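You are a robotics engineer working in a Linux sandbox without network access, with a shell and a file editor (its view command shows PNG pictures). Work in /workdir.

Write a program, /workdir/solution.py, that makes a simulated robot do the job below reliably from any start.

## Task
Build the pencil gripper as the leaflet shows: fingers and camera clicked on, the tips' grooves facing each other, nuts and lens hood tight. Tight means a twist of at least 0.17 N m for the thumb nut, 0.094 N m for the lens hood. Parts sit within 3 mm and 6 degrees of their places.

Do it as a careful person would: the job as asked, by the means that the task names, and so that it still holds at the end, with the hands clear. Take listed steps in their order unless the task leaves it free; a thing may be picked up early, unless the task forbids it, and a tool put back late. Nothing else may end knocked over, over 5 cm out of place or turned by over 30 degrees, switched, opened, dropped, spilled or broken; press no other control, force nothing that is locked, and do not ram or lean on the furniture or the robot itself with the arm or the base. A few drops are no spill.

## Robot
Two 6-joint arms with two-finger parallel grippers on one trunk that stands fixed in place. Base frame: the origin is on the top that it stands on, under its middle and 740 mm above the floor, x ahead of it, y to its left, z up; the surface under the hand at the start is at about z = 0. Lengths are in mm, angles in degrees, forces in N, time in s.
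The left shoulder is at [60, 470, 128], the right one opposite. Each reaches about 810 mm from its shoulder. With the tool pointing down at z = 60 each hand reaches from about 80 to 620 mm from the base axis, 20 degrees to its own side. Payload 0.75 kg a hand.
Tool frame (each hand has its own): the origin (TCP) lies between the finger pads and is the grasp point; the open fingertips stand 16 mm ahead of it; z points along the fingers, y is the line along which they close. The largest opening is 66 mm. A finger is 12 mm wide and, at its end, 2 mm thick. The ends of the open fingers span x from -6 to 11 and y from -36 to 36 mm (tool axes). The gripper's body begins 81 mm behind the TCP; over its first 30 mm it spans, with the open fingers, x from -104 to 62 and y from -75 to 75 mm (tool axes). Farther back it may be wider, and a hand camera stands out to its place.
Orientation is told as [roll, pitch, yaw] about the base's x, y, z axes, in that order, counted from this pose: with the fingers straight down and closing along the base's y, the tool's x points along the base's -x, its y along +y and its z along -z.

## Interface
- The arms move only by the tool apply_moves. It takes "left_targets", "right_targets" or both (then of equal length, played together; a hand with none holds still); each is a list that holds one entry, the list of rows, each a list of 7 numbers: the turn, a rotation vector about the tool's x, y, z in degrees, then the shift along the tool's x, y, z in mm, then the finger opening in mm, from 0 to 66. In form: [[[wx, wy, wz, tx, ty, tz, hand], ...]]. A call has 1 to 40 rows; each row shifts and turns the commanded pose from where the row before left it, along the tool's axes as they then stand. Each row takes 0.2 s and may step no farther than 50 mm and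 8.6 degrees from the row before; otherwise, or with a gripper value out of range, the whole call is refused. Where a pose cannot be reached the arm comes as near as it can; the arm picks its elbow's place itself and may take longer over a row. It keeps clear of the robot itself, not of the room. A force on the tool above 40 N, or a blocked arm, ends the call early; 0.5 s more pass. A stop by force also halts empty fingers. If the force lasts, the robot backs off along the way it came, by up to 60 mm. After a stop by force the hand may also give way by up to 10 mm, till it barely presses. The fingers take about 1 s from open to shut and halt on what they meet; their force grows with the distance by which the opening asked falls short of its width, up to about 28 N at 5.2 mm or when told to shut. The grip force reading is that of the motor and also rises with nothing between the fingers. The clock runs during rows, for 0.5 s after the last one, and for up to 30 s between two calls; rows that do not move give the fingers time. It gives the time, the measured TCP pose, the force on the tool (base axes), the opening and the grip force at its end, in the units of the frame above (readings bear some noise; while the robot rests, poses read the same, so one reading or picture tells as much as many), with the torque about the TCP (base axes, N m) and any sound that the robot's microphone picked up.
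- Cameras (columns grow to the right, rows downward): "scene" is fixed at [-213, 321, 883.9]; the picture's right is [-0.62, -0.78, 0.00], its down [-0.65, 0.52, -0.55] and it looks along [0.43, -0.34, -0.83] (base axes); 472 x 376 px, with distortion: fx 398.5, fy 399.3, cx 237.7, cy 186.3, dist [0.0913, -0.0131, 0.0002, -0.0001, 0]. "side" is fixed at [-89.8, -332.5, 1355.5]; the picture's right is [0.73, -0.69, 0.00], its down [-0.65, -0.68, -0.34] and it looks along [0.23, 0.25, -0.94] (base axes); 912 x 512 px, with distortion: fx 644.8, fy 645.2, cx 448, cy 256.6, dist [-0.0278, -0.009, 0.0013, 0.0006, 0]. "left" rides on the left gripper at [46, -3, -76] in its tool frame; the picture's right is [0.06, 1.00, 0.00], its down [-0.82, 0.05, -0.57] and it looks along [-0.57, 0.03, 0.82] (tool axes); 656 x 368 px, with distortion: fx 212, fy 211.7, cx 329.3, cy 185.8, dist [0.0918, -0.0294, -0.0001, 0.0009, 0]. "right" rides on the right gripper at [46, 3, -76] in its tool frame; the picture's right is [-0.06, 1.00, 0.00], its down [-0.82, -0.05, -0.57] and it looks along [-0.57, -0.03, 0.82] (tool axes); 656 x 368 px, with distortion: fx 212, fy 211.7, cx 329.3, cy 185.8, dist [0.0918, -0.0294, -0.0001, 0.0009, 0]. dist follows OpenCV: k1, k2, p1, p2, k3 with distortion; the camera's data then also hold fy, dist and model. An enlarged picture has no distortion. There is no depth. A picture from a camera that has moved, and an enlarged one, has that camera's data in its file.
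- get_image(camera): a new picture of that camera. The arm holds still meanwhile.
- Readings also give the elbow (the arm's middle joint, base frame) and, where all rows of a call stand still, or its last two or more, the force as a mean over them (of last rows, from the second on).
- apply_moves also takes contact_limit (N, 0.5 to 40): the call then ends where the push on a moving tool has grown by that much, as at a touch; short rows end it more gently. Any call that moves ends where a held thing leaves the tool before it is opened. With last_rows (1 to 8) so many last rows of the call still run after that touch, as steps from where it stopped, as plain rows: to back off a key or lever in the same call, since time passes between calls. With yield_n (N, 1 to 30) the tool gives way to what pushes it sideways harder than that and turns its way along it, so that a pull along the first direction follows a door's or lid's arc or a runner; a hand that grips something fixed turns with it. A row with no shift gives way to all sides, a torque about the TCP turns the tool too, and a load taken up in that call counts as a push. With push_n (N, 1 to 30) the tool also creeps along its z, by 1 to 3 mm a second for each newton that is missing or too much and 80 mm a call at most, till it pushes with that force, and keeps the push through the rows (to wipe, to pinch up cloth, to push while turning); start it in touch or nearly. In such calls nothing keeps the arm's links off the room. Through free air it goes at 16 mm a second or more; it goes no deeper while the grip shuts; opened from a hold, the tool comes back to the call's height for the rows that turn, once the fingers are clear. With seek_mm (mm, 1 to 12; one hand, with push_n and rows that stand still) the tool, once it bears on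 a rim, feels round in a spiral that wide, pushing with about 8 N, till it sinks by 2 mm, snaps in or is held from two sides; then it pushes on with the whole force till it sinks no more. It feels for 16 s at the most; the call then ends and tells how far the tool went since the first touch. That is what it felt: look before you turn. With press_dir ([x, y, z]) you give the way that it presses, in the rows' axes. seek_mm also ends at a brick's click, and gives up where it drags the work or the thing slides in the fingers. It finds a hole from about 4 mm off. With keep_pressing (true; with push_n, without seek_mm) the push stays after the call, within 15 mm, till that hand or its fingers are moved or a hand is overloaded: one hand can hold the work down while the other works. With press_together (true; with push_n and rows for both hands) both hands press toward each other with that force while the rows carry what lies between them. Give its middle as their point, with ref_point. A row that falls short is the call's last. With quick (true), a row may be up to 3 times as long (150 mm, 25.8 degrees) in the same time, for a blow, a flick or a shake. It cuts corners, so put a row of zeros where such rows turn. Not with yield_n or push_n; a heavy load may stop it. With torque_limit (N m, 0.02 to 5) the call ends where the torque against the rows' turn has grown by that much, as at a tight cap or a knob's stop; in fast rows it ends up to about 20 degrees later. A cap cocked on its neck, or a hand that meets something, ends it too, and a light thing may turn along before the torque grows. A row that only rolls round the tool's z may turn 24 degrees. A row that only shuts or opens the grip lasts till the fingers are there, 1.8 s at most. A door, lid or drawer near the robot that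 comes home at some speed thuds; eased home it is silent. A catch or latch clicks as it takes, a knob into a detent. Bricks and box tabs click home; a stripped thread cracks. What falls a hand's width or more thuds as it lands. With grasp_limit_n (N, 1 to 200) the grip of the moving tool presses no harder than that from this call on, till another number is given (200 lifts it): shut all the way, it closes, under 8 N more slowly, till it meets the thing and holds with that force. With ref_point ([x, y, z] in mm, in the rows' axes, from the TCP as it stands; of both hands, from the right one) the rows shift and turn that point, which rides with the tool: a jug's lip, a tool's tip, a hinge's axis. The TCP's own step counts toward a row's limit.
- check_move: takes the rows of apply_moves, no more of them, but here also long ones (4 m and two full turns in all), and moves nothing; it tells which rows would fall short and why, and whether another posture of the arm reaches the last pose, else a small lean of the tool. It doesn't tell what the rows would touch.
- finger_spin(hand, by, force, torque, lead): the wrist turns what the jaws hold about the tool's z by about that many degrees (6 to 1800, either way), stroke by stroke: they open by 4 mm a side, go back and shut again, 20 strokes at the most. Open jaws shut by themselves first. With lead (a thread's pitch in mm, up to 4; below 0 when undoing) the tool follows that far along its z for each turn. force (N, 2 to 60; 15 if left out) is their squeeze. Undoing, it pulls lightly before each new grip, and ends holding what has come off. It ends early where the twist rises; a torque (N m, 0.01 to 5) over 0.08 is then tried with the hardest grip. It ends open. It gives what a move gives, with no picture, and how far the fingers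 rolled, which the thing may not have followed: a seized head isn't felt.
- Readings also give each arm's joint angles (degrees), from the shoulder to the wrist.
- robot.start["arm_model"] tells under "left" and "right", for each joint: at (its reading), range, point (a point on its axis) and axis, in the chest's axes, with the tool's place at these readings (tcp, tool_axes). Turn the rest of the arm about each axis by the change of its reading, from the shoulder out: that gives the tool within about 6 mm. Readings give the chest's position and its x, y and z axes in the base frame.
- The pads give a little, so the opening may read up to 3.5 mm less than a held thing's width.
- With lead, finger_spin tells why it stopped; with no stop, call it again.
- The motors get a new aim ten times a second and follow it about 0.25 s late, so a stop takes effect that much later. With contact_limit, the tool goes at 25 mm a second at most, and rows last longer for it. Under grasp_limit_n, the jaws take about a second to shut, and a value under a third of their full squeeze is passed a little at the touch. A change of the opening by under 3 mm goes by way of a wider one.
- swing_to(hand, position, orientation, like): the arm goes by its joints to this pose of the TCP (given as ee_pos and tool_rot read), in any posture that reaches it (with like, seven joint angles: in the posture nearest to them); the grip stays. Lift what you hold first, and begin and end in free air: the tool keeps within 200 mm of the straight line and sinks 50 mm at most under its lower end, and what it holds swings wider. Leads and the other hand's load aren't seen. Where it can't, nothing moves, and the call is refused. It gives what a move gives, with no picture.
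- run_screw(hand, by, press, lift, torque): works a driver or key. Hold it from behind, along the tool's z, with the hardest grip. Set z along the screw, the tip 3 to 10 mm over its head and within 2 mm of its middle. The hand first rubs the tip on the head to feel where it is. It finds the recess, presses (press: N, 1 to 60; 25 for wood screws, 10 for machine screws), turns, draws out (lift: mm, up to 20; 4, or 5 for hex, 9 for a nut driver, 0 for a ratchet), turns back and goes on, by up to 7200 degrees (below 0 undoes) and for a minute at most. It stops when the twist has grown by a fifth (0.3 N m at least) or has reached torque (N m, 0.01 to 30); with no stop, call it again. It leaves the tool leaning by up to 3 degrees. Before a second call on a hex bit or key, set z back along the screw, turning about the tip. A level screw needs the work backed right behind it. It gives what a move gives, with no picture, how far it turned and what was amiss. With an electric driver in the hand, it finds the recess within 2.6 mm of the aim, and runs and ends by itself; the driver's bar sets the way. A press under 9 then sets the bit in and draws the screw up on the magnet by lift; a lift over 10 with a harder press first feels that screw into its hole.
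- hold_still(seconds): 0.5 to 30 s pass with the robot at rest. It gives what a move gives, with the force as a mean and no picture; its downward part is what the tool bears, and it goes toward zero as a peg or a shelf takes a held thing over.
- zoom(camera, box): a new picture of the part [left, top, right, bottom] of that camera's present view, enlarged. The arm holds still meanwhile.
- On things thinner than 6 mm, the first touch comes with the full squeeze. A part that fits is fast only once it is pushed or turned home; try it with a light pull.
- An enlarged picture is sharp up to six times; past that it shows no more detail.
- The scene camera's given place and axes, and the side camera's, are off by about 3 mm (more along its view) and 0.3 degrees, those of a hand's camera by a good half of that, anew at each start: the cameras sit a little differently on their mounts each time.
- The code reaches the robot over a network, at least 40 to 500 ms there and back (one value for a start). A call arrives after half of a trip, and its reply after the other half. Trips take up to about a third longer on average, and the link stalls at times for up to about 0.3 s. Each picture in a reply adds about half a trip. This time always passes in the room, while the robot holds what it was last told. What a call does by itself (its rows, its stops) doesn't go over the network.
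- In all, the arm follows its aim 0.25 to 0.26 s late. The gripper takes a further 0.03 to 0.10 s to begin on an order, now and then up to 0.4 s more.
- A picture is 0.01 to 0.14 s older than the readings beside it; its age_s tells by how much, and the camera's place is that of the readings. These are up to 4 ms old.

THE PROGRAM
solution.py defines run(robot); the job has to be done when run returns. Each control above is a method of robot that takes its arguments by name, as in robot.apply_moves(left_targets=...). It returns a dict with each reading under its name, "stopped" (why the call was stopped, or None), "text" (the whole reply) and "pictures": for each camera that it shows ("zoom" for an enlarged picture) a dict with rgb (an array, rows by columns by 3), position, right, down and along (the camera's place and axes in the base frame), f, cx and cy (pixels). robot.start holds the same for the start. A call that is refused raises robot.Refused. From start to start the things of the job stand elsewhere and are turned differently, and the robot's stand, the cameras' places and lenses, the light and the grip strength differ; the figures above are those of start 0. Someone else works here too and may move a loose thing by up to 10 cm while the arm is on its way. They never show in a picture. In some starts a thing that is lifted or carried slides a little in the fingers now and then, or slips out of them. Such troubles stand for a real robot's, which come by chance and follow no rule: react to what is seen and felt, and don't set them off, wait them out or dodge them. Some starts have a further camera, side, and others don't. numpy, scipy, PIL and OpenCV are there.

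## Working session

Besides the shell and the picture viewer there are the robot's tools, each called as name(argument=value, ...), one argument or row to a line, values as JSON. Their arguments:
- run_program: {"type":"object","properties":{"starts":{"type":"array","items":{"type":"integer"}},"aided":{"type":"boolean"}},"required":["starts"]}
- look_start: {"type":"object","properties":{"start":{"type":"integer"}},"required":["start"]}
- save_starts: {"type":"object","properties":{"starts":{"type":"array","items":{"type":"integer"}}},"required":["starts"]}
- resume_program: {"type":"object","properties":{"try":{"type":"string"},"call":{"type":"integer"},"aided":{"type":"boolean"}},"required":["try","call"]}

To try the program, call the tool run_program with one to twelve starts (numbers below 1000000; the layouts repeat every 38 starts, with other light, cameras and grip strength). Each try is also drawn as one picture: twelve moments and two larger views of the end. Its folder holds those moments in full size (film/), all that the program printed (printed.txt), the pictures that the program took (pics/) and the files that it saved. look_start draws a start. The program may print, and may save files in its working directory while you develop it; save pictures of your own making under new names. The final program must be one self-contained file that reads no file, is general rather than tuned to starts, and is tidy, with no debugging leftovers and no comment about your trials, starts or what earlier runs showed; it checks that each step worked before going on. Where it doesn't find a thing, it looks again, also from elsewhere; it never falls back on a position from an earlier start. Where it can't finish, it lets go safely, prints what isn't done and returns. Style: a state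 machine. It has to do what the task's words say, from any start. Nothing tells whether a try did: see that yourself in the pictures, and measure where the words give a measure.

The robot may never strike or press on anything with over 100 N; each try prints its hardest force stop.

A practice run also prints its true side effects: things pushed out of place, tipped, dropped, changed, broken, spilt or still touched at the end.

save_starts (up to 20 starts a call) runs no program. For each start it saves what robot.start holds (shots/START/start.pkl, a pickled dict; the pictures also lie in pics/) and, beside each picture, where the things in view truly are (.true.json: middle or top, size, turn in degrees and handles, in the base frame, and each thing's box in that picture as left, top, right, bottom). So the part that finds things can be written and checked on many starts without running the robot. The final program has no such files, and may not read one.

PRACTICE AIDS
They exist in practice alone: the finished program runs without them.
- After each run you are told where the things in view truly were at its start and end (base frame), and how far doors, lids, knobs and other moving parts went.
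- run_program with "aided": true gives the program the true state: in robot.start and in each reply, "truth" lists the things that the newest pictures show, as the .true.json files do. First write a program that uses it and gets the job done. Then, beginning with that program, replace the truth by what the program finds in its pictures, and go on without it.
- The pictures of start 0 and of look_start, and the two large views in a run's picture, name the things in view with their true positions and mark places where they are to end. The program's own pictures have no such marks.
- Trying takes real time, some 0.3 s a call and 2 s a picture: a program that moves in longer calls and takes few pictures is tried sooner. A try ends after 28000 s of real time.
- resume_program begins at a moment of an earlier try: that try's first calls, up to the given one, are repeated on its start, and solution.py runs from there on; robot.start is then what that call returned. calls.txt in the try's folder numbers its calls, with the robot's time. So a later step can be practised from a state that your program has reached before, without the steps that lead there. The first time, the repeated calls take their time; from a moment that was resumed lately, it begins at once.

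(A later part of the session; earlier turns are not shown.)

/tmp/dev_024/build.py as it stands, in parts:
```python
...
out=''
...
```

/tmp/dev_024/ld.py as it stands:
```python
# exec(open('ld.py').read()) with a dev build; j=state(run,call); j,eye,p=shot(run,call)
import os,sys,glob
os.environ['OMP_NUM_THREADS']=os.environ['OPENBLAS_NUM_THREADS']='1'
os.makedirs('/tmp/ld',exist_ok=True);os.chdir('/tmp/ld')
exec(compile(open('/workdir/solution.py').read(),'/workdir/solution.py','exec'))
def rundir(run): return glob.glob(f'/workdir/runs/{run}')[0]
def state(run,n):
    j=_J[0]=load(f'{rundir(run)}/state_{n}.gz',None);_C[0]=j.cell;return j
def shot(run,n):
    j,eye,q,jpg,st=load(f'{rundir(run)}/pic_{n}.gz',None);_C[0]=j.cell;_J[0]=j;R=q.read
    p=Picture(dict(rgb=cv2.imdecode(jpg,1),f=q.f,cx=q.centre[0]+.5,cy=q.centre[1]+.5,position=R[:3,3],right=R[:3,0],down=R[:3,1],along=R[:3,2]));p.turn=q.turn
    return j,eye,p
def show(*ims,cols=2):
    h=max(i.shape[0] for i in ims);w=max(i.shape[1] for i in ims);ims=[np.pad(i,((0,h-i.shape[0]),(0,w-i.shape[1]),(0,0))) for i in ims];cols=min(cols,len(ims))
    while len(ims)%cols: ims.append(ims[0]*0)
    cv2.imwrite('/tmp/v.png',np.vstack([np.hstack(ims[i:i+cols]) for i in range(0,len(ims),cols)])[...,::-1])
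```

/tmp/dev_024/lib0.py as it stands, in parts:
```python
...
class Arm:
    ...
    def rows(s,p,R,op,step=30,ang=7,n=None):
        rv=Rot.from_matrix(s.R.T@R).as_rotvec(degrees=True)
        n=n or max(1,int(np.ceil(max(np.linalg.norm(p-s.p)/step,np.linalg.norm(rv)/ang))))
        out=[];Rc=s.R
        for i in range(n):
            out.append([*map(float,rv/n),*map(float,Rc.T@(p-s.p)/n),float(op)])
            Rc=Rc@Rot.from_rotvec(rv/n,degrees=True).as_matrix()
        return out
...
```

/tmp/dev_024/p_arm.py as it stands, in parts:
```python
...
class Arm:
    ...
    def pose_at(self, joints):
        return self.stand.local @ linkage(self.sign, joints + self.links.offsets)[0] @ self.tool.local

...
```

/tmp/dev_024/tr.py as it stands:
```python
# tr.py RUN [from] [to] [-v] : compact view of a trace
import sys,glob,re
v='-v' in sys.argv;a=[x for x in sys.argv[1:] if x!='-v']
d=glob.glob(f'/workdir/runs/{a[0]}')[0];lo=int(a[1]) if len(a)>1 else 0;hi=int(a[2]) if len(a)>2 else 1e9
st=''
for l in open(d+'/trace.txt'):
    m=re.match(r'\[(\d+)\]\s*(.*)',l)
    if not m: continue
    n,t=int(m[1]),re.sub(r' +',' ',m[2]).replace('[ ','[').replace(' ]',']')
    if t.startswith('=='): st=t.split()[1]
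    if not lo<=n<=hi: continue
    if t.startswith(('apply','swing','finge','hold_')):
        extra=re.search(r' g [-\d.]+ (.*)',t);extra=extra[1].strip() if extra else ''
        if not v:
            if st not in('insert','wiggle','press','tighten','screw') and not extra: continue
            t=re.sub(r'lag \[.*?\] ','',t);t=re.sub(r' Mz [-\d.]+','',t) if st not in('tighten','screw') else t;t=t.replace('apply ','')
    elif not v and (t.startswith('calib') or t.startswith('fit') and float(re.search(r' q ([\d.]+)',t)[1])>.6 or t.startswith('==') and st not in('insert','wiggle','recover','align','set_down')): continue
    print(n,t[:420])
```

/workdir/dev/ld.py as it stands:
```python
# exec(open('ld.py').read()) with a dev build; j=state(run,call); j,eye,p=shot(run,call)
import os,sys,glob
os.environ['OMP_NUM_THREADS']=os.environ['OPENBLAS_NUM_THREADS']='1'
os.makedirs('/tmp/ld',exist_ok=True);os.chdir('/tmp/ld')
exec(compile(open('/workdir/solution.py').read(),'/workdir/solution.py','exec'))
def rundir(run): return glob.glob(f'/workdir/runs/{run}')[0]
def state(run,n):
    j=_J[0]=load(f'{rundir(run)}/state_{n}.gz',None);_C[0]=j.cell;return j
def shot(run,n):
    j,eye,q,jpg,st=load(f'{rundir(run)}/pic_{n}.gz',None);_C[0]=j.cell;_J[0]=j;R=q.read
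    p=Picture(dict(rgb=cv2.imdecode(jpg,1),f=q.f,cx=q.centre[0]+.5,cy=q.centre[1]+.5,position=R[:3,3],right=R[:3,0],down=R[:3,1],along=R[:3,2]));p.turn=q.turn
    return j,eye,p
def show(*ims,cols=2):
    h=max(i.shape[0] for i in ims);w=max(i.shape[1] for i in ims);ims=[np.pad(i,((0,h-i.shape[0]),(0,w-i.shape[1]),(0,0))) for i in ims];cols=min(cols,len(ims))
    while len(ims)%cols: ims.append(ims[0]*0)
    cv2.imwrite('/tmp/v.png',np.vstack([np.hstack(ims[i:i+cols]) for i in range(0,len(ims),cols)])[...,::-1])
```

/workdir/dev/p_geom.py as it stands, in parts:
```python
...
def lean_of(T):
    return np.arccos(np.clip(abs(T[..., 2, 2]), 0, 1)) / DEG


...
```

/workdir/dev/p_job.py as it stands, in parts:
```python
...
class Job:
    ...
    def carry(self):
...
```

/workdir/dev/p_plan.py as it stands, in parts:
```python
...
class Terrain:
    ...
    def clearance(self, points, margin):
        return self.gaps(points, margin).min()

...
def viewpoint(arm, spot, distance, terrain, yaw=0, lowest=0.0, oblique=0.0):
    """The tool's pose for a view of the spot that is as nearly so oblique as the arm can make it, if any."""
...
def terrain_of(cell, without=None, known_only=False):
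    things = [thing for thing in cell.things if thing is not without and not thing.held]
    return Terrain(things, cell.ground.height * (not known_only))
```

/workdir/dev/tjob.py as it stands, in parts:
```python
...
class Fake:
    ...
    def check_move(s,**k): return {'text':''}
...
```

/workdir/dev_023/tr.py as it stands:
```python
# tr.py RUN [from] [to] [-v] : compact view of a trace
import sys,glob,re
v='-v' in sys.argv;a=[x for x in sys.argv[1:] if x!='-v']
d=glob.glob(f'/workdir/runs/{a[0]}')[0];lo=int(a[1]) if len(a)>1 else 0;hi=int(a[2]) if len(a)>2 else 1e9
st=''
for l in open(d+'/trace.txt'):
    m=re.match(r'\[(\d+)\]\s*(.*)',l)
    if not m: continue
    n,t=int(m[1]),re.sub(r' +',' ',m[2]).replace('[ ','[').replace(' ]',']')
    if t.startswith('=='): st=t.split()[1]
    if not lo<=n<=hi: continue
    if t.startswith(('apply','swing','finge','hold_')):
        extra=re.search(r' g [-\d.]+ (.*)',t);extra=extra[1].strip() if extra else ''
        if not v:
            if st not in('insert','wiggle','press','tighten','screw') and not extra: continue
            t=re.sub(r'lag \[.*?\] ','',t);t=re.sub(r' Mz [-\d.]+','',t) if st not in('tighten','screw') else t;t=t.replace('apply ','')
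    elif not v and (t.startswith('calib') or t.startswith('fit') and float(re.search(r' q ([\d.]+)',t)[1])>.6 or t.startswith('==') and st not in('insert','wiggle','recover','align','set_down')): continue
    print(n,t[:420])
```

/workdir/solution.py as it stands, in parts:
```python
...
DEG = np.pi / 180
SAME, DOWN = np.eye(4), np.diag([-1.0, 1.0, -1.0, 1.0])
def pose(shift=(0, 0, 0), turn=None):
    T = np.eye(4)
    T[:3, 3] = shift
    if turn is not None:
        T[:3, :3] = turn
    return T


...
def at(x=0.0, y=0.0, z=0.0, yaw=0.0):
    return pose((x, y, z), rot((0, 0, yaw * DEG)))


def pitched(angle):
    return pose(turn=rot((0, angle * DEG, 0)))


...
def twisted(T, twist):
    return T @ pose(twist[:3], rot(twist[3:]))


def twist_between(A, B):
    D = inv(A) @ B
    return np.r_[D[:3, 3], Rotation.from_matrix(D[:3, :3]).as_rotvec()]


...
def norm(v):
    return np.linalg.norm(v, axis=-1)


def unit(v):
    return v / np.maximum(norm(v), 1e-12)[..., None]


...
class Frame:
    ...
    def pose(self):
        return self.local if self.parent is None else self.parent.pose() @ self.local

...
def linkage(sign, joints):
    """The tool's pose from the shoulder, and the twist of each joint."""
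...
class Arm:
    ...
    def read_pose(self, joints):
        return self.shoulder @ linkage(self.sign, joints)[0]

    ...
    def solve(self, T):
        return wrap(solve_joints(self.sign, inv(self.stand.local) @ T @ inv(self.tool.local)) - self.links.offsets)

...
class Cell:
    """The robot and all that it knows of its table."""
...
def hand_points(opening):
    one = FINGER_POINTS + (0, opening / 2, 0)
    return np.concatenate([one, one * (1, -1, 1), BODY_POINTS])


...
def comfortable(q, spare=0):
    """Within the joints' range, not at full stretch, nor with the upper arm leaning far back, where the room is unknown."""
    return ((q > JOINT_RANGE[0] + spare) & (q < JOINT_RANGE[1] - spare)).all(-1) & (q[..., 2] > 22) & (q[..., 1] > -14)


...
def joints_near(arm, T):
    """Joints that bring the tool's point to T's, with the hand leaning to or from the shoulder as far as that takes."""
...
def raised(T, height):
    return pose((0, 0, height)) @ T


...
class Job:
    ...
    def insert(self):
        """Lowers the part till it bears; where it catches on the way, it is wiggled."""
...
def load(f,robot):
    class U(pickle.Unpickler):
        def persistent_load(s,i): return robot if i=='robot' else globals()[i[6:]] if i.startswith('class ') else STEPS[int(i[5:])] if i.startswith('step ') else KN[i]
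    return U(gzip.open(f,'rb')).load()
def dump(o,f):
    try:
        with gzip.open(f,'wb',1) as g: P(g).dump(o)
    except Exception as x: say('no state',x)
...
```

```bash
cd /workdir/dev; cat build.py; cat > x_reach.py <<'E'
from p_job import *
import pickle
def run(robot):
    cell=Cell(robot);rng=np.random.default_rng(int(abs(robot.start['left_ee_pos'][0]*1000)));out=[]
    for n in range(700):
        arm=cell.arms[n%2]
        while True:
            r,b=rng.uniform(110,230),rng.uniform(-30,125)*DEG*arm.sign
            p=arm.shoulder[:3,3]*(1,1,0)+(r*np.cos(b),r*np.sin(b),rng.uniform(14,40))
            T=pose(p)@at(yaw=rng.uniform(-180,180))@DOWN@pitched(rng.uniform(-50,50))
            out_=unit((p-arm.shoulder[:3,3])*(1,1,0))
            way=[pose(out_*d)@T for d in np.linspace(150,0,16)]
            qs=[arm.solve(W) for W in way]
            if all(comfortable(q,1) for q in qs) and abs(np.diff(qs,axis=0)).max()<25 and carry(T,hand_points(66.))[:,2].min()>-3: break
        q0=arm.joints;top=joints_near(arm,raised(way[0],120))
        if top is None: continue
        path=[q0+(top-q0)*t for t in np.linspace(0,1,7)[1:]]+qs
        cmd=arm.command;rows=[]
        for q in path:
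            g=arm.read_pose(q);s=twist_between(cmd,g);cmd=twisted(cmd,s);rows.append([*map(float,s[3:]/DEG),*map(float,s[:3]),66.])
        try: r=robot.check_move(**{arm.side+'_targets':[rows]})
        except robot.Refused as e: r={'text':'REFUSED '+str(e)}
        out.append((arm.side,np.array(path),r['text']))
        if n<12: print(r)
        if n%50==0: pickle.dump(out,open('reach.pkl','wb'))
    pickle.dump(out,open('reach.pkl','wb'))
E
python build.py x_reach; tail -5 ../solution.py
```

```text
# build.py [extra dev files...]: concatenates the parts into ../solution.py
import sys,re,os
parts=[p for p in 'p_geom p_frames p_arm p_parts p_sight p_find p_plan p_job'.split() if os.path.exists(f'/workdir/dev/{p}.py')]
out=''
for p in parts+sys.argv[1:]:
    s=open(f'/workdir/dev/{p}.py').read();s=re.sub(r'^from [px]_\w+ import \*\n+','',s,flags=re.M)
    out+=s.rstrip('\n')+'\n\n\n'
open('/workdir/solution.py','w').write(out.rstrip('\n')+'\n')
compile(out,'solution.py','exec');print(out.count('\n'),'lines')
2427 lines
        except robot.Refused as e: r={'text':'REFUSED '+str(e)}
        out.append((arm.side,np.array(path),r['text']))
        if n<12: print(r)
        if n%50==0: pickle.dump(out,open('reach.pkl','wb'))
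    pickle.dump(out,open('reach.pkl','wb'))
```

run_program(
  starts=[0,38],
)

```text
start 0: the program ran to its end; ended at 129 s after 699 calls; force stops 0; side effects: none; picture: runs/026_start0/film.png
truly, at the start (base frame, mm): gripper motor middle [488.0, 218.0, 28.0], turned -159.0 degrees; driver board middle [349.0, 167.0, 18.0], turned -83.0 degrees; light ring middle [151.0, 64.0, 4.0], turned 135.0 degrees; motor shell middle [91.0, 262.0, 12.0], turned -96.0 degrees; jaw guide middle [217.0, 238.0, 8.0], turned -84.0 degrees; pinion middle [288.0, 73.0, 5.0], turned 64.0 degrees; slotted cover middle [320.0, 274.0, 15.0], turned -117.0 degrees; ball bearing middle [177.0, -109.0, 5.0], turned -13.0 degrees; toothed jaw middle [255.0, -281.0, 17.0], turned 113.0 degrees; grooved tip middle [129.0, -355.0, 15.0], turned 74.0 degrees; toothed jaw middle [247.0, -176.0, 17.0], turned -59.0 degrees; grooved tip middle [193.0, -179.0, 15.0], turned -21.0 degrees; camera post middle [168.0, -257.0, 25.0], turned 127.0 degrees; thumb nut middle [371.0, 85.0, 12.0], turned 35.0 degrees; gripper finger middle [232.0, -352.0, 26.0], turned -75.0 degrees; thumb nut middle [329.0, -391.0, 12.0], turned -73.0 degrees
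truly, at the end (base frame, mm): gripper motor middle [488.0, 218.0, 28.0], turned -159.0 degrees; driver board middle [349.0, 167.0, 18.0], turned -83.0 degrees; light ring middle [151.0, 64.0, 4.0], turned 135.0 degrees; motor shell middle [91.0, 262.0, 12.0], turned -96.0 degrees; jaw guide middle [217.0, 238.0, 8.0], turned -84.0 degrees; pinion middle [288.0, 73.0, 5.0], turned 64.0 degrees; slotted cover middle [320.0, 274.0, 15.0], turned -117.0 degrees; ball bearing middle [177.0, -109.0, 5.0], turned -13.0 degrees; toothed jaw middle [255.0, -281.0, 17.0], turned 113.0 degrees; grooved tip middle [129.0, -355.0, 15.0], turned 74.0 degrees; toothed jaw middle [247.0, -176.0, 17.0], turned -59.0 degrees; grooved tip middle [193.0, -179.0, 15.0], turned -21.0 degrees; camera post middle [168.0, -257.0, 25.0], turned 127.0 degrees; thumb nut middle [371.0, 85.0, 12.0], turned 35.0 degrees; gripper finger middle [232.0, -352.0, 26.0], turned -75.0 degrees; thumb nut middle [329.0, -391.0, 12.0], turned -73.0 degrees
 20, 21, 22 (row 19: the arm would meet the robot's body; short by 11.0 mm and 0.0 degrees; no clear posture reaches the last pose from here)", 'pictures': {}}
{'stopped': None, 'text': "left hand would fall short: row 20, 21, 22 (row 20: the arm would meet the robot's body; short by 5.0 mm and 0.0 degrees; no clear posture reaches the last pose from here)", 'left hand would fall short': "row 20, 21, 22 (row 20: the arm would meet the robot's body; short by 5.0 mm and 0.0 degrees; no clear posture reaches the last pose from here)", 'pictures': {}}
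{'stopped': None, 'text': "right hand would fall short: row 22 (row 22: the arm would meet the robot's body; short by 9.0 mm and 0.0 degrees; no clear posture reaches the last pose from here; it does with the tool turned by [-11.0, 6.0, 9.0] degrees about the base axes)", 'right hand would fall short': "row 22 (row 22: the arm would meet the robot's body; short by 9.0 mm and 0.0 degrees; no clear posture reaches the last pose from here; it does with the tool turned by [-11.0, 6.0, 9.0] degrees about the base axes)", 'pictures': {}}
{'stopped': None, 'text': 'every row is in reach', 'every row is in reach': '', 'pictures': {}}
{'stopped': None, 'text': 'every row is in reach', 'every row is in reach': '', 'pictures': {}}
{'stopped': None, 'text': "left hand would fall short: row 4, 5, 6, 7, 8, 9, 10, 11 (row 4: the arm would meet the robot's body; short by 6.0 mm and 1.0 degrees; another posture of the arm reaches the last pose)", 'left hand would fall short': "row 4, 5, 6, 7, 8, 9, 10, 11 (row 4: the arm would meet the robot's body; short by 6.0 mm and 1.0 degrees; another posture of the arm reaches the last pose)", 'pictures': {}}
{'stopped': None, 'text': 'every row is in reach', 'every row is in reach': '', 'pictures': {}}
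{'stopped': None, 'text': "left hand would fall short: row 18, 19, 20, 21, 22 (row 18: the arm would meet the robot's body; short by 10.0 mm and 0.0 degrees; no clear posture reaches the last pose from here)", 'left hand would fall short': "row 18, 19, 20, 21, 22 (row 18: the arm would meet the robot's body; short by 10.0 mm and 0.0 degrees; no clear posture reaches the last pose from here)", 'pictures': {}}
{'stopped': None, 'text': 'every row is in reach', 'every row is in reach': '', 'pictures': {}}
{'stopped': None, 'text': 'every row is in reach', 'every row is in reach': '', 'pictures': {}}
{'stopped': None, 'text': 'every row is in reach', 'every row is in reach': '', 'pictures': {}}

start 38: the program ran to its end; ended at 92 s after 697 calls; force stops 0; side effects: none; picture: runs/026_start38/film.png
truly, at the start (base frame, mm): gripper motor middle [489.0, 218.0, 28.0], turned -159.0 degrees; driver board middle [349.0, 167.0, 18.0], turned -83.0 degrees; light ring middle [151.0, 64.0, 4.0], turned 135.0 degrees; motor shell middle [91.0, 262.0, 12.0], turned -96.0 degrees; jaw guide middle [217.0, 238.0, 8.0], turned -84.0 degrees; pinion middle [288.0, 73.0, 5.0], turned 64.0 degrees; slotted cover middle [320.0, 274.0, 15.0], turned -117.0 degrees; ball bearing middle [177.0, -109.0, 5.0], turned -13.0 degrees; toothed jaw middle [255.0, -281.0, 17.0], turned 113.0 degrees; grooved tip middle [129.0, -355.0, 15.0], turned 74.0 degrees; toothed jaw middle [247.0, -176.0, 17.0], turned -59.0 degrees; grooved tip middle [193.0, -179.0, 15.0], turned -21.0 degrees; camera post middle [168.0, -257.0, 25.0], turned 127.0 degrees; thumb nut middle [371.0, 85.0, 12.0], turned 35.0 degrees; gripper finger middle [232.0, -352.0, 26.0], turned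 -75.0 degrees; thumb nut middle [329.0, -391.0, 12.0], turned -74.0 degrees
truly, at the end (base frame, mm): gripper motor middle [489.0, 218.0, 28.0], turned -159.0 degrees; driver board middle [349.0, 167.0, 18.0], turned -83.0 degrees; light ring middle [151.0, 64.0, 4.0], turned 135.0 degrees; motor shell middle [91.0, 262.0, 12.0], turned -96.0 degrees; jaw guide middle [217.0, 238.0, 8.0], turned -84.0 degrees; pinion middle [288.0, 73.0, 5.0], turned 64.0 degrees; slotted cover middle [320.0, 274.0, 15.0], turned -117.0 degrees; ball bearing middle [177.0, -109.0, 5.0], turned -13.0 degrees; toothed jaw middle [255.0, -281.0, 17.0], turned 113.0 degrees; grooved tip middle [129.0, -355.0, 15.0], turned 74.0 degrees; toothed jaw middle [247.0, -176.0, 17.0], turned -59.0 degrees; grooved tip middle [193.0, -179.0, 15.0], turned -21.0 degrees; camera post middle [168.0, -257.0, 25.0], turned 127.0 degrees; thumb nut middle [371.0, 85.0, 12.0], turned 35.0 degrees; gripper finger middle [232.0, -352.0, 26.0], turned -75.0 degrees; thumb nut middle [329.0, -391.0, 12.0], turned -74.0 degrees
ose from here)", 'left hand would fall short': "row 21, 22 (row 21: the arm would meet the robot's body; short by 8.0 mm and 0.0 degrees; no clear posture reaches the last pose from here)", 'pictures': {}}
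{'stopped': None, 'text': "right hand would fall short: row 7 (row 7: the arm would meet the robot's body; short by 20.0 mm and 0.0 degrees; another posture of the arm reaches the last pose)", 'right hand would fall short': "row 7 (row 7: the arm would meet the robot's body; short by 20.0 mm and 0.0 degrees; another posture of the arm reaches the last pose)", 'pictures': {}}
{'stopped': None, 'text': 'every row is in reach', 'every row is in reach': '', 'pictures': {}}
{'stopped': None, 'text': 'every row is in reach', 'every row is in reach': '', 'pictures': {}}
{'stopped': None, 'text': 'every row is in reach', 'every row is in reach': '', 'pictures': {}}
{'stopped': None, 'text': "right hand would fall short: row 22 (row 22: the arm would meet the robot's body; short by 11.0 mm and 0.0 degrees; no clear posture reaches the last pose from here; it does with the tool turned by [-7.0, 12.0, 6.0] degrees about the base axes)", 'right hand would fall short': "row 22 (row 22: the arm would meet the robot's body; short by 11.0 mm and 0.0 degrees; no clear posture reaches the last pose from here; it does with the tool turned by [-7.0, 12.0, 6.0] degrees about the base axes)", 'pictures': {}}
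{'stopped': None, 'text': "left hand would fall short: row 4, 5, 6, 7, 8, 9, 10, 11, 12, 13, 14, 15, 16, 17, 18, 19, 20, 21, 22 (row 4: the arm would meet the robot's body; short by 9.0 mm and 4.0 degrees; another posture of the arm reaches the last pose)", 'left hand would fall short': "row 4, 5, 6, 7, 8, 9, 10, 11, 12, 13, 14, 15, 16, 17, 18, 19, 20, 21, 22 (row 4: the arm would meet the robot's body; short by 9.0 mm and 4.0 degrees; another posture of the arm reaches the last pose)", 'pictures': {}}
{'stopped': None, 'text': 'every row is in reach', 'every row is in reach': '', 'pictures': {}}
{'stopped': None, 'text': "left hand would fall short: row 7, 8, 9 (row 7: the arm would meet the robot's body; short by 44.0 mm and 0.0 degrees; another posture of the arm reaches the last pose)", 'left hand would fall short': "row 7, 8, 9 (row 7: the arm would meet the robot's body; short by 44.0 mm and 0.0 degrees; another posture of the arm reaches the last pose)", 'pictures': {}}
{'stopped': None, 'text': 'every row is in reach', 'every row is in reach': '', 'pictures': {}}
```

```bash
cd /workdir/dev; python build.py; cat > an_reach.py <<'E'
import pickle,re,glob,collections
import numpy as np
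D=[]
for f in glob.glob('/workdir/runs/026_start*/reach.pkl'): D+=pickle.load(open(f,'rb'))
print(len(D))
c=collections.Counter()
for side,path,text in D:
    m=re.match(r'\w+ hand would fall short: row ([\d, ]+)\(row (\d+): ([^;]*);',text)
    c[(m[3],'early' if int(m[2])<=7 else 'late') if m else text[:50]]+=1
print(c)
E
python an_reach.py
```

```text
2400 lines
1396
Counter({'every row is in reach': 902, ("the arm would meet the robot's body", 'late'): 340, ("the arm would meet the robot's body", 'early'): 153, ('the arm would meet the other arm', 'early'): 1})
```

```bash
cd /workdir/dev; cat > an_reach.py <<'E'
import pickle,re,glob,collections,sys
sys.path.insert(0,'/workdir')
from solution import *
np.set_printoptions(precision=1,suppress=True,linewidth=200)
D=[]
for f in glob.glob('/workdir/runs/026_start*/reach.pkl'): D+=pickle.load(open(f,'rb'))
B=[];OK=[]
for side,path,text in D:
    sg=1 if side=='right' else -1;S=at(60,-470*sg,128.2)
    Ts=[S@linkage(sg,q)[0] for q in path]
    m=re.match(r'\w+ hand would fall short: row ([\d, ]+)\(row (\d+): ([^;]*); short by ([\d.]+) mm and ([\d.]+)',text)
    k=int(m[2])-1 if m else len(path)
    OK+=[(sg,path[i],Ts[i]) for i in range(k)]
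    if m and k>0 and 'body' in m[3]:
        L=norm(Ts[k][:3,3]-Ts[k-1][:3,3]);t=np.clip(1-float(m[4])/L,0,1);q=path[k-1]+t*(path[k]-path[k-1])
        B.append((sg,q,S@linkage(sg,q)[0],k,path[k],float(m[4]),L))
pickle.dump((B,OK),open('reachB.pkl','wb'))
if __name__=='__main__':
    H=hand_points(66.)
    for sg,q,T,k,qk,d,L in B[:70]:
        P=carry(T,H);r=norm(P[:,:2]-(60,-470*sg));i=r.argmin();r0=norm(P[:,:2]);j=r0.argmin()
        print(sg,k,q,T[:3,3],'d',d,'%.0f'%L,'| r %.0f z %.0f'%(r[i],P[i,2]),H[i],'| pole r %.0f z %.0f'%(r0[j],P[j,2]))
E
python an_reach.py
```

```text
1 18 [105.7  -5.5 148.3 -27.2  57.3 -36.1] [  90.9 -296.8   17. ] d 11.0 10 | r 105 z 92 [ 25.  77. -72.] | pole r 201 z 82
-1 19 [ -11.3    3.2  146.6   37.3   70.1 -155.7] [212.1 384.4  31.1] d 5.0 10 | r 103 z 98 [-25. -77. -72.] | pole r 427 z 21
1 21 [  16.7    1.   145.    27.6   64.4 -154.1] [ 178.1 -347.2   17.5] d 9.0 10 | r 111 z 90 [-25.  77. -72.] | pole r 351 z 158
-1 3 [88.7 15.2 79.4 20.5 93.  65.3] [ -0.6  58.8 192.3] d 6.0 77 | r 341 z 266 [ 25.  77. -72.] | pole r 0 z 260
-1 17 [104.9  -3.6 150.9 -44.   62.1 -33.8] [141.  297.   31.5] d 10.0 10 | r 107 z 85 [  0. -77. -72.] | pole r 219 z 53
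-1 3 [ 94.2  19.2  73.    0.2 104.7  29.3] [ 29.9  74.7 189.2] d 62.0 81 | r 354 z 343 [  70.   50. -135.] | pole r 4 z 307
1 12 [ 74.   -3.2 154.   58.3  59.3  33.9] [ -36.3 -275.5   36.3] d 4.0 10 | r 116 z 66 [-25. -77. -72.] | pole r 202 z 103
1 18 [ 99.5   1.8 143.7 -20.6  68.6 -19.1] [ 101.9 -324.3   20. ] d 9.0 10 | r 105 z 74 [ 29.1  67.  -46. ] | pole r 164 z 58
1 21 [   9.3    1.   151.2   50.1   58.8 -149.3] [ 192.8 -315.4   18.9] d 11.0 10 | r 115 z 53 [ 25.  77. -72.] | pole r 357 z 163
1 4 [ 96.6   2.4  99.7  -0.3  78.3 -25.4] [  18.8 -108.2  162.5] d 15.0 65 | r 281 z 298 [  70.   50. -135.] | pole r 2 z 297
-1 15 [  35.8   -4.2  150.7   43.    57.5 -142.2] [122.1 283.4  24.1] d 4.0 10 | r 113 z 77 [  6.2 -77.  -72. ] | pole r 272 z 166
1 14 [147.9   2.7 152.2 -53.2  59.2 152.4] [   5.  -273.1   17.1] d 9.0 10 | r 112 z 48 [ 25. -77. -72.] | pole r 235 z 60
1 6 [101.3  20.9  98.7 -11.3  99.9 -14.9] [  39.2 -170.    88.1] d 59.0 120 | r 272 z 82 [ 8.7 34.7 16. ] | pole r 4 z 119
-1 3 [102.7  18.8  74.1 -13.3 100.  105.1] [ 14.6  61.4 188.5] d 34.0 74 | r 347 z 275 [-25.  77. -72.] | pole r 1 z 209
-1 3 [ 91.8  20.4  71.8   7.5 101.9  41.9] [ 21.8  59.6 184.7] d 35.0 78 | r 358 z 241 [ 29.1  67.  -46. ] | pole r 2 z 247
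1 21 [137.6  -9.3 152.3 -47.5  40.2 -65.1] [ -33.1 -256.3   19.8] d 6.0 10 | r 136 z 95 [ -87.6   50.  -135. ] | pole r 233 z 10
1 21 [ 50.4 -10.5 158.4  59.1  49.6  44.2] [  65.  -259.    28.6] d 5.0 10 | r 110 z 67 [-25. -77. -72.] | pole r 234 z 22
1 13 [   9.5   -2.5  150.6   47.    58.6 -144.2] [ 198.3 -320.3   25.8] d 6.0 10 | r 116 z 63 [ 25.  77. -72.] | pole r 356 z 169
1 3 [ 99.4   8.8  95.4 -24.3  91.2 -15. ] [  84.6 -114.5  166.5] d 16.0 63 | r 299 z 294 [  70.   50. -135.] | pole r 4 z 257
1 19 [136.8  -6.2 144.7 -12.1  67.  -17.6] [ -17.7 -344.4   30.6] d 7.0 10 | r 112 z 85 [ 29.1  67.  -46. ] | pole r 258 z 83
-1 21 [  23.7    5.3  141.3   27.2   74.7 -159.5] [151.1 333.6  32.6] d 8.0 10 | r 113 z 75 [-21.  -65.7 -40. ] | pole r 328 z 75
1 21 [ 57.4   9.8 136.1   1.1  82.3   0.9] [ 126.2 -359.3   32.1] d 7.0 10 | r 114 z 28 [  8.7 -33.   16. ] | pole r 261 z 36
-1 20 [101.7   1.5 140.3  -0.5  77.2  -0.5] [ 36.  345.5  35.4] d 6.0 10 | r 114 z 28 [  8.7 -33.   16. ] | pole r 171 z 68
-1 3 [ 95.3  30.2  56.9 -13.9 110.4  11. ] [ 64.5  26.1 187.4] d 71.0 70 | r 403 z 275 [ 62.  22. -72.] | pole r 1 z 240
-1 4 [90.3 14.7 87.1 25.1 96.8 53.8] [-26.1 103.1 170.7] d 54.0 79 | r 315 z 246 [ 25.  77. -72.] | pole r 18 z 280
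1 19 [  43.4    0.2  143.    22.3   71.2 -158.6] [ 111.5 -322.7   31.5] d 12.0 10 | r 108 z 76 [-21.   65.7 -40. ] | pole r 273 z 103
1 18 [ 36.1   2.7 145.2 -30.1  68.6 -23.2] [ 224.4 -465.7   23.5] d 12.0 10 | r 103 z 77 [ 29.1  67.  -46. ] | pole r 351 z 45
-1 20 [ 53.4  -8.7 148.  -29.5  61.5 -39. ] [221.8 396.9  34.1] d 8.0 10 | r 103 z 109 [ 25. -77. -72.] | pole r 283 z 92
-1 3 [104.8   9.9  92.3 -36.8  75.1  87.6] [ 64.2  33.4 187.9] d 16.0 63 | r 342 z 234 [ 25.  77. -72.] | pole r 1 z 219
1 6 [ 103.4   11.4  112.9  -14.3   52.5 -101.8] [ 10.2 -91.5  46.4] d 26.0 120 | r 294 z 155 [-115.   50. -135.] | pole r 27 z 104
1 21 [ 96.5   1.3 144.2  -5.3  69.   -5.3] [  63.1 -344.7   15.4] d 10.0 10 | r 104 z 7 [ 8.7 34.7 16. ] | pole r 178 z 61
-1 3 [ 91.6  24.9  62.7   5.6 104.8  43. ] [ 29.2  33.8 193.4] d 76.0 84 | r 382 z 256 [ 31.  67. -52.] | pole r 0 z 224
-1 5 [ 96.8  24.1  77.2  -6.5 104.6 -10.3] [ 36.7  86.4 140.3] d 15.0 48 | r 357 z 232 [ 62. -22. -72.] | pole r 2 z 198
1 16 [  -0.    -0.8  157.3   68.8   51.  -149.1] [ 233.8 -325.3   16.1] d 6.0 10 | r 123 z 48 [ 25.  77. -72.] | pole r 371 z 6
-1 19 [-27.9  -3.8 159.8  70.1  53.   30.6] [272.2 412.6  25.3] d 13.0 10 | r 112 z 59 [ -73.9   50.  -135. ] | pole r 445 z 71
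1 21 [ 53.9  -5.2 147.6  -8.9  64.  168.1] [ 157.9 -383.2   17. ] d 11.0 10 | r 73 z 151 [-110.  -22.  -94.] | pole r 291 z 105
-1 21 [ 57.9   7.4 137.3 -14.4  79.9 168.5] [173.5 380.9  34.3] d 8.0 10 | r 114 z 24 [-1.5 34.7 16. ] | pole r 276 z 78
1 5 [98.8  8.4 95.2 -5.  98.9 -4.6] [  28.3 -153.   162.1] d 39.0 51 | r 287 z 251 [ 62.  22. -72.] | pole r 4 z 243
1 5 [ 90.3  19.3  82.1  18.8 105.2  37.2] [  -3.9 -108.5  163.6] d 31.0 60 | r 323 z 219 [ 29.1 -67.  -46. ] | pole r 10 z 267
1 21 [ 19.2  -6.4 146.9 -21.8  62.5 150.1] [ 221.9 -483.2   25.7] d 9.0 10 | r 103 z 199 [-115.  -50. -135.] | pole r 420 z 111
1 20 [124.9  -7.9 147.5 -21.6  57.5 -36.7] [  18.1 -301.5   21.7] d 5.0 10 | r 106 z 98 [ 25.  77. -72.] | pole r 223 z 83
-1 21 [ 35.8 -11.  154.9 -46.4  48.7 -51.4] [263.  457.8  23.9] d 12.0 10 | r 108 z 71 [-25. -77. -72.] | pole r 357 z 74
-1 4 [ 99.3  13.9  80.  -13.3  92.8 -20.5] [ 39.7  61.7 191.9] d 62.0 60 | r 339 z 327 [  70.  -50. -135.] | pole r 3 z 274
1 6 [ 97.3  16.8 106.8  12.2  79.4  23.9] [ -21.6 -159.7   52.2] d 33.0 120 | r 281 z 106 [ 29.1 -67.  -46. ] | pole r 2 z 128
-1 3 [ 86.3  22.3  74.7  22.7 102.8 -62.3] [ 10.8  65.2 173.1] d 12.0 76 | r 352 z 238 [ 29.1 -67.  -46. ] | pole r 3 z 310
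1 12 [ 69.5  -1.1 159.9 -76.6  50.1 152. ] [ 261.2 -357.6   17.1] d 7.0 10 | r 113 z 54 [  70.  -50. -135.] | pole r 301 z 54
1 13 [ 34.6  -2.2 152.9 -52.5  56.6 145.4] [ 266.9 -487.9   23. ] d 9.0 10 | r 113 z 58 [ 25. -77. -72.] | pole r 408 z 74
1 20 [161.7  -4.2 152.2 -49.5  61.3 145.1] [ -41.3 -296.1   35.7] d 5.0 10 | r 109 z 69 [ 25. -77. -72.] | pole r 272 z 25
-1 2 [ 97.6  22.   68.9 -20.9  99.2   3.2] [ 72.4  31.6 195.4] d 7.0 73 | r 386 z 265 [ 62.  -15.7 -72. ] | pole r 1 z 240
1 19 [  21.5   -7.5  146.8   26.3   62.7 -144.5] [ 175.2 -340.3   32.8] d 6.0 10 | r 104 z 108 [-25.  77. -72.] | pole r 330 z 207
-1 19 [133.7  -8.4 148.6 -10.   59.2 161.7] [-17.1 346.   16.3] d 11.0 10 | r 68 z 183 [-115.   50. -135.] | pole r 259 z 75
1 19 [102.7  -2.1 143.   17.7  69.8  20.2] [ -27.1 -343.4   31. ] d 10.0 10 | r 109 z 85 [ 29.1 -67.  -46. ] | pole r 167 z 80
-1 3 [ 90.5  23.1  66.    5.4  99.9 -59.7] [ 37.4  28.9 188.7] d 39.0 74 | r 375 z 273 [ 25. -77. -72.] | pole r 1 z 325
-1 3 [103.4  17.   78.6 -25.3  92.4  -6.7] [ 46.6  44.1 189.6] d 50.0 69 | r 359 z 303 [  70.  -50. -135.] | pole r 2 z 317
1 21 [ -1.5  -8.9 148.6 -10.3  60.7 161.8] [ 198.4 -504.8   19.5] d 4.0 10 | r 68 z 188 [-115.  -50. -135.] | pole r 465 z 91
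1 21 [ -4.   -0.4 142.9  16.7  70.9  17.4] [ 199.8 -425.3   28.5] d 4.0 10 | r 108 z 83 [ 29.1 -67.  -46. ] | pole r 438 z 21
1 18 [ 23.3   1.4 150.4 -43.2  61.4 152. ] [ 236.9 -524.7   17.6] d 13.0 10 | r 105 z 83 [-18.8 -77.  -72. ] | pole r 427 z 67
1 4 [ 96.3   1.8  99.1   4.2  76.4 -30.5] [   4.7 -100.7  170.4] d 29.0 71 | r 282 z 301 [  70.   50. -135.] | pole r 0 z 310
-1 20 [ 20.2   9.4 135.6  18.3  81.   14. ] [173.8 361.9  35.8] d 10.0 10 | r 120 z 32 [ 8.7 34.7 16. ] | pole r 354 z 81
1 17 [141.5   1.2 145.6 -28.2  63.8 -25.7] [  -1.6 -312.6   15.4] d 4.0 10 | r 107 z 70 [ 29.1  67.  -46. ] | pole r 241 z 88
-1 20 [ -50.3    5.1  144.3   33.5   71.7 -157.7] [226.5 506.4  29. ] d 12.0 10 | r 108 z 96 [-25. -77. -72.] | pole r 527 z 19
1 20 [ 32.7  -3.9 145.2 -11.2  65.4 -14.9] [ 196.3 -424.3   21. ] d 12.0 10 | r 113 z 11 [ 8.7 34.7 16. ] | pole r 362 z 86
1 19 [139.7  -7.9 152.1 -44.1  53.  134.1] [   1.6 -275.    25.7] d 6.0 10 | r 113 z 71 [ 25. -77. -72.] | pole r 225 z 202
1 15 [ 95.3   2.7 150.1 -44.7  64.1 154. ] [ 173.2 -321.9   22.1] d 5.0 10 | r 105 z 85 [-18.8 -77.  -72. ] | pole r 223 z 63
-1 21 [104.9  -2.7 142.8 -19.3  71.5 -21.7] [ 84.3 317.2  37.3] d 10.0 10 | r 107 z 92 [ 29.1 -67.  -46. ] | pole r 165 z 81
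1 18 [112.9  -2.3 147.7 -37.7  66.6 -31.1] [ 107.3 -293.9   35.8] d 7.0 10 | r 106 z 106 [ 25.  77. -72.] | pole r 213 z 72
-1 20 [  3.5   8.4 139.9 -17.7  75.1 167. ] [194.3 520.6  20.7] d 4.0 10 | r 110 z 10 [-1.5 34.7 16. ] | pole r 474 z 53
1 21 [ 95.7  -8.7 145.5   5.7  70.6   8.3] [  28.9 -344.9   38.2] d 9.0 10 | r 102 z 131 [ 62. -22. -72.] | pole r 176 z 104
-1 20 [  -9.8   -5.7  152.2   45.    55.6 -140.2] [237.7 382.6  23.8] d 9.0 10 | r 110 z 66 [ 25. -77. -72.] | pole r 414 z 165
-1 21 [106.   -8.4 144.4 -16.7  67.1 -26.4] [ 69.2 310.2  39.4] d 4.0 10 | r 107 z 94 [ 29.1 -67.  -46. ] | pole r 173 z 108
```

```bash
cd /workdir/dev; cat > an_reach2.py <<'E'
import pickle,sys
sys.path.insert(0,'/workdir')
from solution import *
from scipy.optimize import minimize
np.set_printoptions(precision=1,suppress=True,linewidth=200)
B,OK=pickle.load(open('reachB.pkl','rb'))
late=[b for b in B if b[3]>7 and b[6]<12 and norm(b[2][:2,3])>190]
print(len(late),len(OK))
def rel(L): return np.array([at(-60,470*b[0])@b[2] for b in L])
TB=rel(late);TO=rel(OK[::5])
def pts(T,K): return np.einsum('nij,kj->nki',T[:,:3,:3],K)+T[:,None,:3,3]
def seg(a,b,n=9): return np.linspace(a,b,n)
def clear(T,x):
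    top,y1,z1,r1,y2,z2,r2,x2=x
    out=[]
    for K,r in((seg((0,-y1,z1),(0,y1,z1)),r1),(seg((x2,-y2,z2),(x2,y2,z2),3),r2)):
        P=pts(T,K);out.append(np.hypot(norm(P[...,:2]),np.maximum(P[...,2]-top,0)).min(1)-r)
    return np.min(out,0)
f=lambda x:np.abs(clear(TB,x)).clip(0,12).mean()+3*np.maximum(0,-clear(TO,x)).mean()
x=minimize(f,[120,70,-65,125,35,10,112,0],method='Powell').x;print(x,f(x))
c=clear(TB,x);print(np.percentile(c,[0,1,5,25,50,75,95,99,100]));print(np.percentile(clear(TO,x),[0,.1,1]))
for i in np.argsort(-c)[:14]: print(c[i].round(),late[i][1],TB[i][:3,3])
H=hand_points(66.)
d=[(norm(P[:,:2]).min(),P[norm(P[:,:2]).argmin(),2],*H[norm(P[:,:2]).argmin()]) for P in (carry(o[2],H) for o in OK if norm(o[2][:2,3])<230)]
d=np.array(sorted(d));print(len(d));print(d[:40:2])
early=[b for b in B if norm(b[2][:2,3])<190]
d=np.array(sorted(((norm(P[:,:2]).min(),P[norm(P[:,:2]).argmin(),2],*H[norm(P[:,:2]).argmin()],b[5]) for b in early for P in [carry(at(60,-470*b[0],128.2)@linkage(b[0],b[4])[0],H)]),reverse=True));print(d[:20])
E
python an_reach2.py
```

```text
339 26933
[120.   59.8 -97.9 130.5  39.5 -30.2 137.8   1. ] 3.451533431554869
[-15.5 -12.1  -7.7  -2.7   0.    2.6   7.2  13.   26.1]
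[-10.6  -5.1   4.4]
26.0 [137.6  -9.3 152.3 -47.5  40.2 -65.1] [-93.1 213.7  19.8]
14.0 [ 47.2  -7.  163.9  88.5  44.3  31.7] [  28.7 -236.2   24.2]
13.0 [137.5   1.4 141.2 -10.9  68.8 167.6] [ -85.3 -125.9   19.9]
13.0 [142.9  -5.5 144.7 -18.2  60.1 149.5] [-100.3  144.1   22.5]
13.0 [ 57.4   9.8 136.1   1.1  82.3   0.9] [ 66.2 110.7  32.1]
11.0 [-28.2  -6.6 162.6  82.9  43.9  34. ] [231.9  32.   20.6]
11.0 [ 12.4  10.4 134.8 -10.8  83.5  -8.1] [141.3   7.1  36.3]
11.0 [ 20.2   9.4 135.6  18.3  81.   14. ] [ 113.8 -108.1   35.8]
11.0 [-32.2  -9.2 147.8  12.6  53.8  32.8] [162.  -60.2  16.2]
10.0 [-32.6   7.7 137.3  11.8  77.5   9.8] [139.5  41.8  26.8]
10.0 [  29.4    5.   145.9   39.4   66.8 -154.8] [  69.3 -173.1   21.9]
9.0 [-35.8   5.1 137.2  16.5  78.8  14.7] [149.5  39.2  38.8]
9.0 [ 10.7   5.2 146.7  41.6  66.1  25.3] [ 120.6 -146.2   21.3]
9.0 [128.2  -0.9 147.4 -34.6  59.7 147.4] [-20.6 184.5  16.3]
3770
[[   0.3  220.6    7.4  -46.   -28. ]
 [   0.6  258.2 -115.   -16.7 -135. ]
 [   0.6  226.6   31.   -67.   -52. ]
 [   0.7  275.    56.3  -30.  -135. ]
 [   0.7  279.9   70.   -50.  -135. ]
 [   0.7  249.9  -18.8  -63.   -72. ]
 [   0.7  323.  -115.    16.7 -135. ]
 [   0.9  237.5  -23.3  -60.9  -64. ]
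 [   0.9  324.8 -115.    -3.3 -135. ]
 [   1.   298.7 -115.    50.  -135. ]
 [   1.   241.5  -13.9  -65.7  -64. ]
 [   1.1  255.7  -25.9  -43.3 -135. ]
 [   1.2  320.6  -53.3   -3.3 -135. ]
 [   1.4  224.7 -101.3  -36.7 -135. ]
 [   1.4  297.8  -60.2   10.  -135. ]
 [   1.5  255.5   -6.2  -70.   -72. ]
 [   1.5  266.3  -38.1  -22.   -94. ]
 [   1.5  262.2  -70.8    3.1  -94. ]
 [   1.5  311.   -46.5  -10.  -135. ]
 [   1.7  302.1   35.7  -23.3 -135. ]]
[[  69.8  217.7  -25.   -77.   -72.    76. ]
 [  64.2  228.6  -25.   -77.   -72.    71. ]
 [  59.9  205.4  -25.   -77.   -72.    73. ]
 [  58.7  228.   -73.9   50.  -135.    50. ]
 [  53.2   80.8   25.5  -65.7  -40.    10. ]
 [  46.8  220.3  -25.    77.   -72.    48. ]
 [  39.4  302.2  -67.   -50.  -135.    29. ]
 [  38.1  257.   -25.    77.   -72.    50. ]
 [  37.   281.7  -60.2   50.  -135.    57. ]
 [  35.9  230.9  -94.4  -50.  -135.    39. ]
 [  33.9  214.2   -6.2   77.   -72.    75. ]
 [  32.3  283.   -46.5   50.  -135.    50. ]
 [  32.1   88.2   25.   -77.   -72.    19. ]
 [  30.3   78.4   31.   -67.   -52.    26. ]
 [  29.9   87.6  -12.5  -77.   -72.     9. ]
 [  28.7  241.4  -25.   -77.   -72.    39. ]
 [  28.2  218.1 -115.   -50.  -135.    47. ]
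 [  27.9   90.1   25.    77.   -72.    20. ]
 [  27.8  319.   -67.   -50.  -135.    17. ]
 [  27.8  239.8  -25.   -77.   -72.    35. ]]
```

```bash
cd /workdir/dev; python build.py x_debug; python tr.py 025_start18 338 350 -v | cut -c1-230 | grep -v "calib" | head -24; cat > /tmp/a.py <<'E'
exec(open('/workdir/dev/ld.py').read())
for run,n in(('025_start17',235),('025_start18',347)):
    j=state(run,n);arm=j.cell.arms[run.endswith('18')]
    print(arm.joints,arm.pose()[:3,3],lean_of(arm.pose()),j.last_seen)
    ter=terrain_of(j.cell)
    for h in (0,20,50,80,120,160,200):
        T=raised(arm.pose(),h);q=joints_near(arm,T);print(h,q,arm.solve(T),None if q is None else ter.clearance(carry(arm.pose_at(q),hand_points(66.)),12))
    x,y=j.last_seen
    T=viewpoint(arm,np.array((x, -arm.sign * np.clip(abs(y), 60, 400), 0)),380,ter,lowest=275);print(T[:3,3],joints_near(arm,T))
E
python /tmp/a.py
```

```text
2536 lines
338 apply r 9 [294.9 -40.3 139.6] lag [0.05 -2.29 -1.68 -0.27 1. 0.02] F [-0.3 0.1 -4.5] Mz -0.02 w 17.3 g 0.0 
338 == verify 6 cpu 126
339 apply r 3 [294.9 -40.4 142.9] lag [0.02 -2.13 -1.33 -0.16 0.59 0.04] F [0.3 0.2 -3.9] Mz -0.03 w 65.5 g 0.1 
340 fit right base q 0.80 n 1296 f 492 moved [-0.06 -0.19 -0.22 -0.05 0.07 -0.02] 
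340 proof 0.81
340 fit right toothed jaw q 0.83 n 1069 f 492 moved [-0.71 -0.54 -0.08 -0.2 0.03 -0.] 
340 MOUNTED toothed jaw [-0.09 -0.12 -0.12 -0.13 0.01 0.07] base [276.38 -53.24 -0.] -90.63
340 == choose 7 cpu 127
340 == approach 7 cpu 129
340 plan right toothed jaw [212. -455. -0.] tilt 0 cost 8.4 lean 40 w 12.0 open 22 20 yaw 88 
341 apply r 40 [204.7 -431.3 158.3] lag [4.85 2.08 14.85 -3.72 -22.66 13.59] F [4.4 3.9 -1.6] Mz 0.06 w 65.5 g 0.0 
342 apply r 13 [198.3 -441.8 98.] lag [3.06 0.89 3.85 -2.12 -7.09 8.5] F [0.2 1.3 3.1] Mz -0.09 w 65.5 g 0.1 
343 fit right toothed jaw q 0.70 n 1926 f 922 moved [0.48 -0.18 0.04 0.16 -0.22 -0.04] 
344 == recover 7 cpu 133 the hand does not get to the toothed jaw
344 == back_off 7 cpu 133
345 apply r 1 [200.9 -441.1 118.4] lag [2.25 -1.49 3.3 -1.15 -5.87 7.] F [1. 0.1 -4.1] Mz 0.09 w 65.5 g 0.0 
346 apply r 3 [201.6 -440.5 119.8] lag [2.38 -1.47 3.66 -1.24 -6.17 7.17] F [-0.3 -0.3 -4.9] Mz 0.09 w 65.5 g 0.0 
347 apply r 9 [212.9 -437.8 185.8] lag [2.43 -3.04 4.36 0.59 -5.3 6.57] F [-4.8 -2.9 -2.6] Mz 0.09 w 65.5 g 0.0 
347 == choose 7 cpu 133
347 == search 7 cpu 133
347 == recover 7 cpu 134 no clear way was found
347 == choose 7 cpu 134
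347 == search 7 cpu 134
347 == recover 7 cpu 135 no clear way was found
[ 23.77 -20.4  138.17  -2.99  85.16  14.03] [184.11 413.38 107.85] 23.121276034373082 [213.19 459.97]
0 [ 24.02 -12.44 134.67  -3.17  90.67  14.62] [ 23.77 -20.4  138.17  -2.99  85.16  14.03] 87.92378133185025
20 [ 24.07 -13.12 131.77  -3.18  96.25  14.89] [ 23.78 -22.35 135.51  -2.99  89.77  14.21] 108.63107750574378
50 [ 24.15 -13.   127.06  -3.16 104.83  15.33] [ 23.8  -24.56 131.12  -2.97  96.37  14.47] 138.733290997798
80 [ 24.2  -13.86 122.65  -3.09 112.09  15.66] [ 23.82 -25.99 126.29  -2.92 102.61  14.73] 168.7113552069057
120 [ 24.27 -13.51 116.28  -2.92 122.11  16.2 ] [ 23.84 -26.83 119.21  -2.82 110.52  15.07] 208.73743851690497
160 None [ 23.87 -26.59 111.39  -2.66 118.1   15.45] None
200 None [ 23.89 -25.37 102.75  -2.44 125.51  15.86] None
[294.74 400.   288.54] [ 15.27  -9.22  90.96  -0.49 115.57  12.32]
[ 37.32 -10.   123.91 -19.55 113.14 -57.29] [ 212.88 -437.81  185.82] 50.94429290629551 [ 212.42 -455.61]
0 [ 37.32 -10.   123.91 -19.55 113.14 -57.29] [ 37.32 -10.   123.91 -19.55 113.14 -57.29] 159.3197542624989
20 [ 37.3  -11.52 121.32 -20.24 116.96 -58.96] [ 37.3  -11.52 121.32 -20.24 116.96 -58.96] 179.3197542624986
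50 [ 37.28 -13.26 117.02 -21.54 122.52 -61.64] [ 37.28 -13.26 117.02 -21.54 122.52 -61.64] 209.31975426249866
80 None [ 37.26 -14.37 112.24 -23.2  127.89 -64.58] None
120 None [ 37.23 -14.94 105.11 -26.15 134.77 -69.13] None
160 None [ 37.21 -14.51  97.04 -30.3  141.37 -74.78] None
200 None [ 37.18 -13.06  87.87 -36.37 147.68 -82.31] None
[ 293.97 -400.    288.54] [ 13.11  -9.92  91.29   6.42 116.82  17.79]
```

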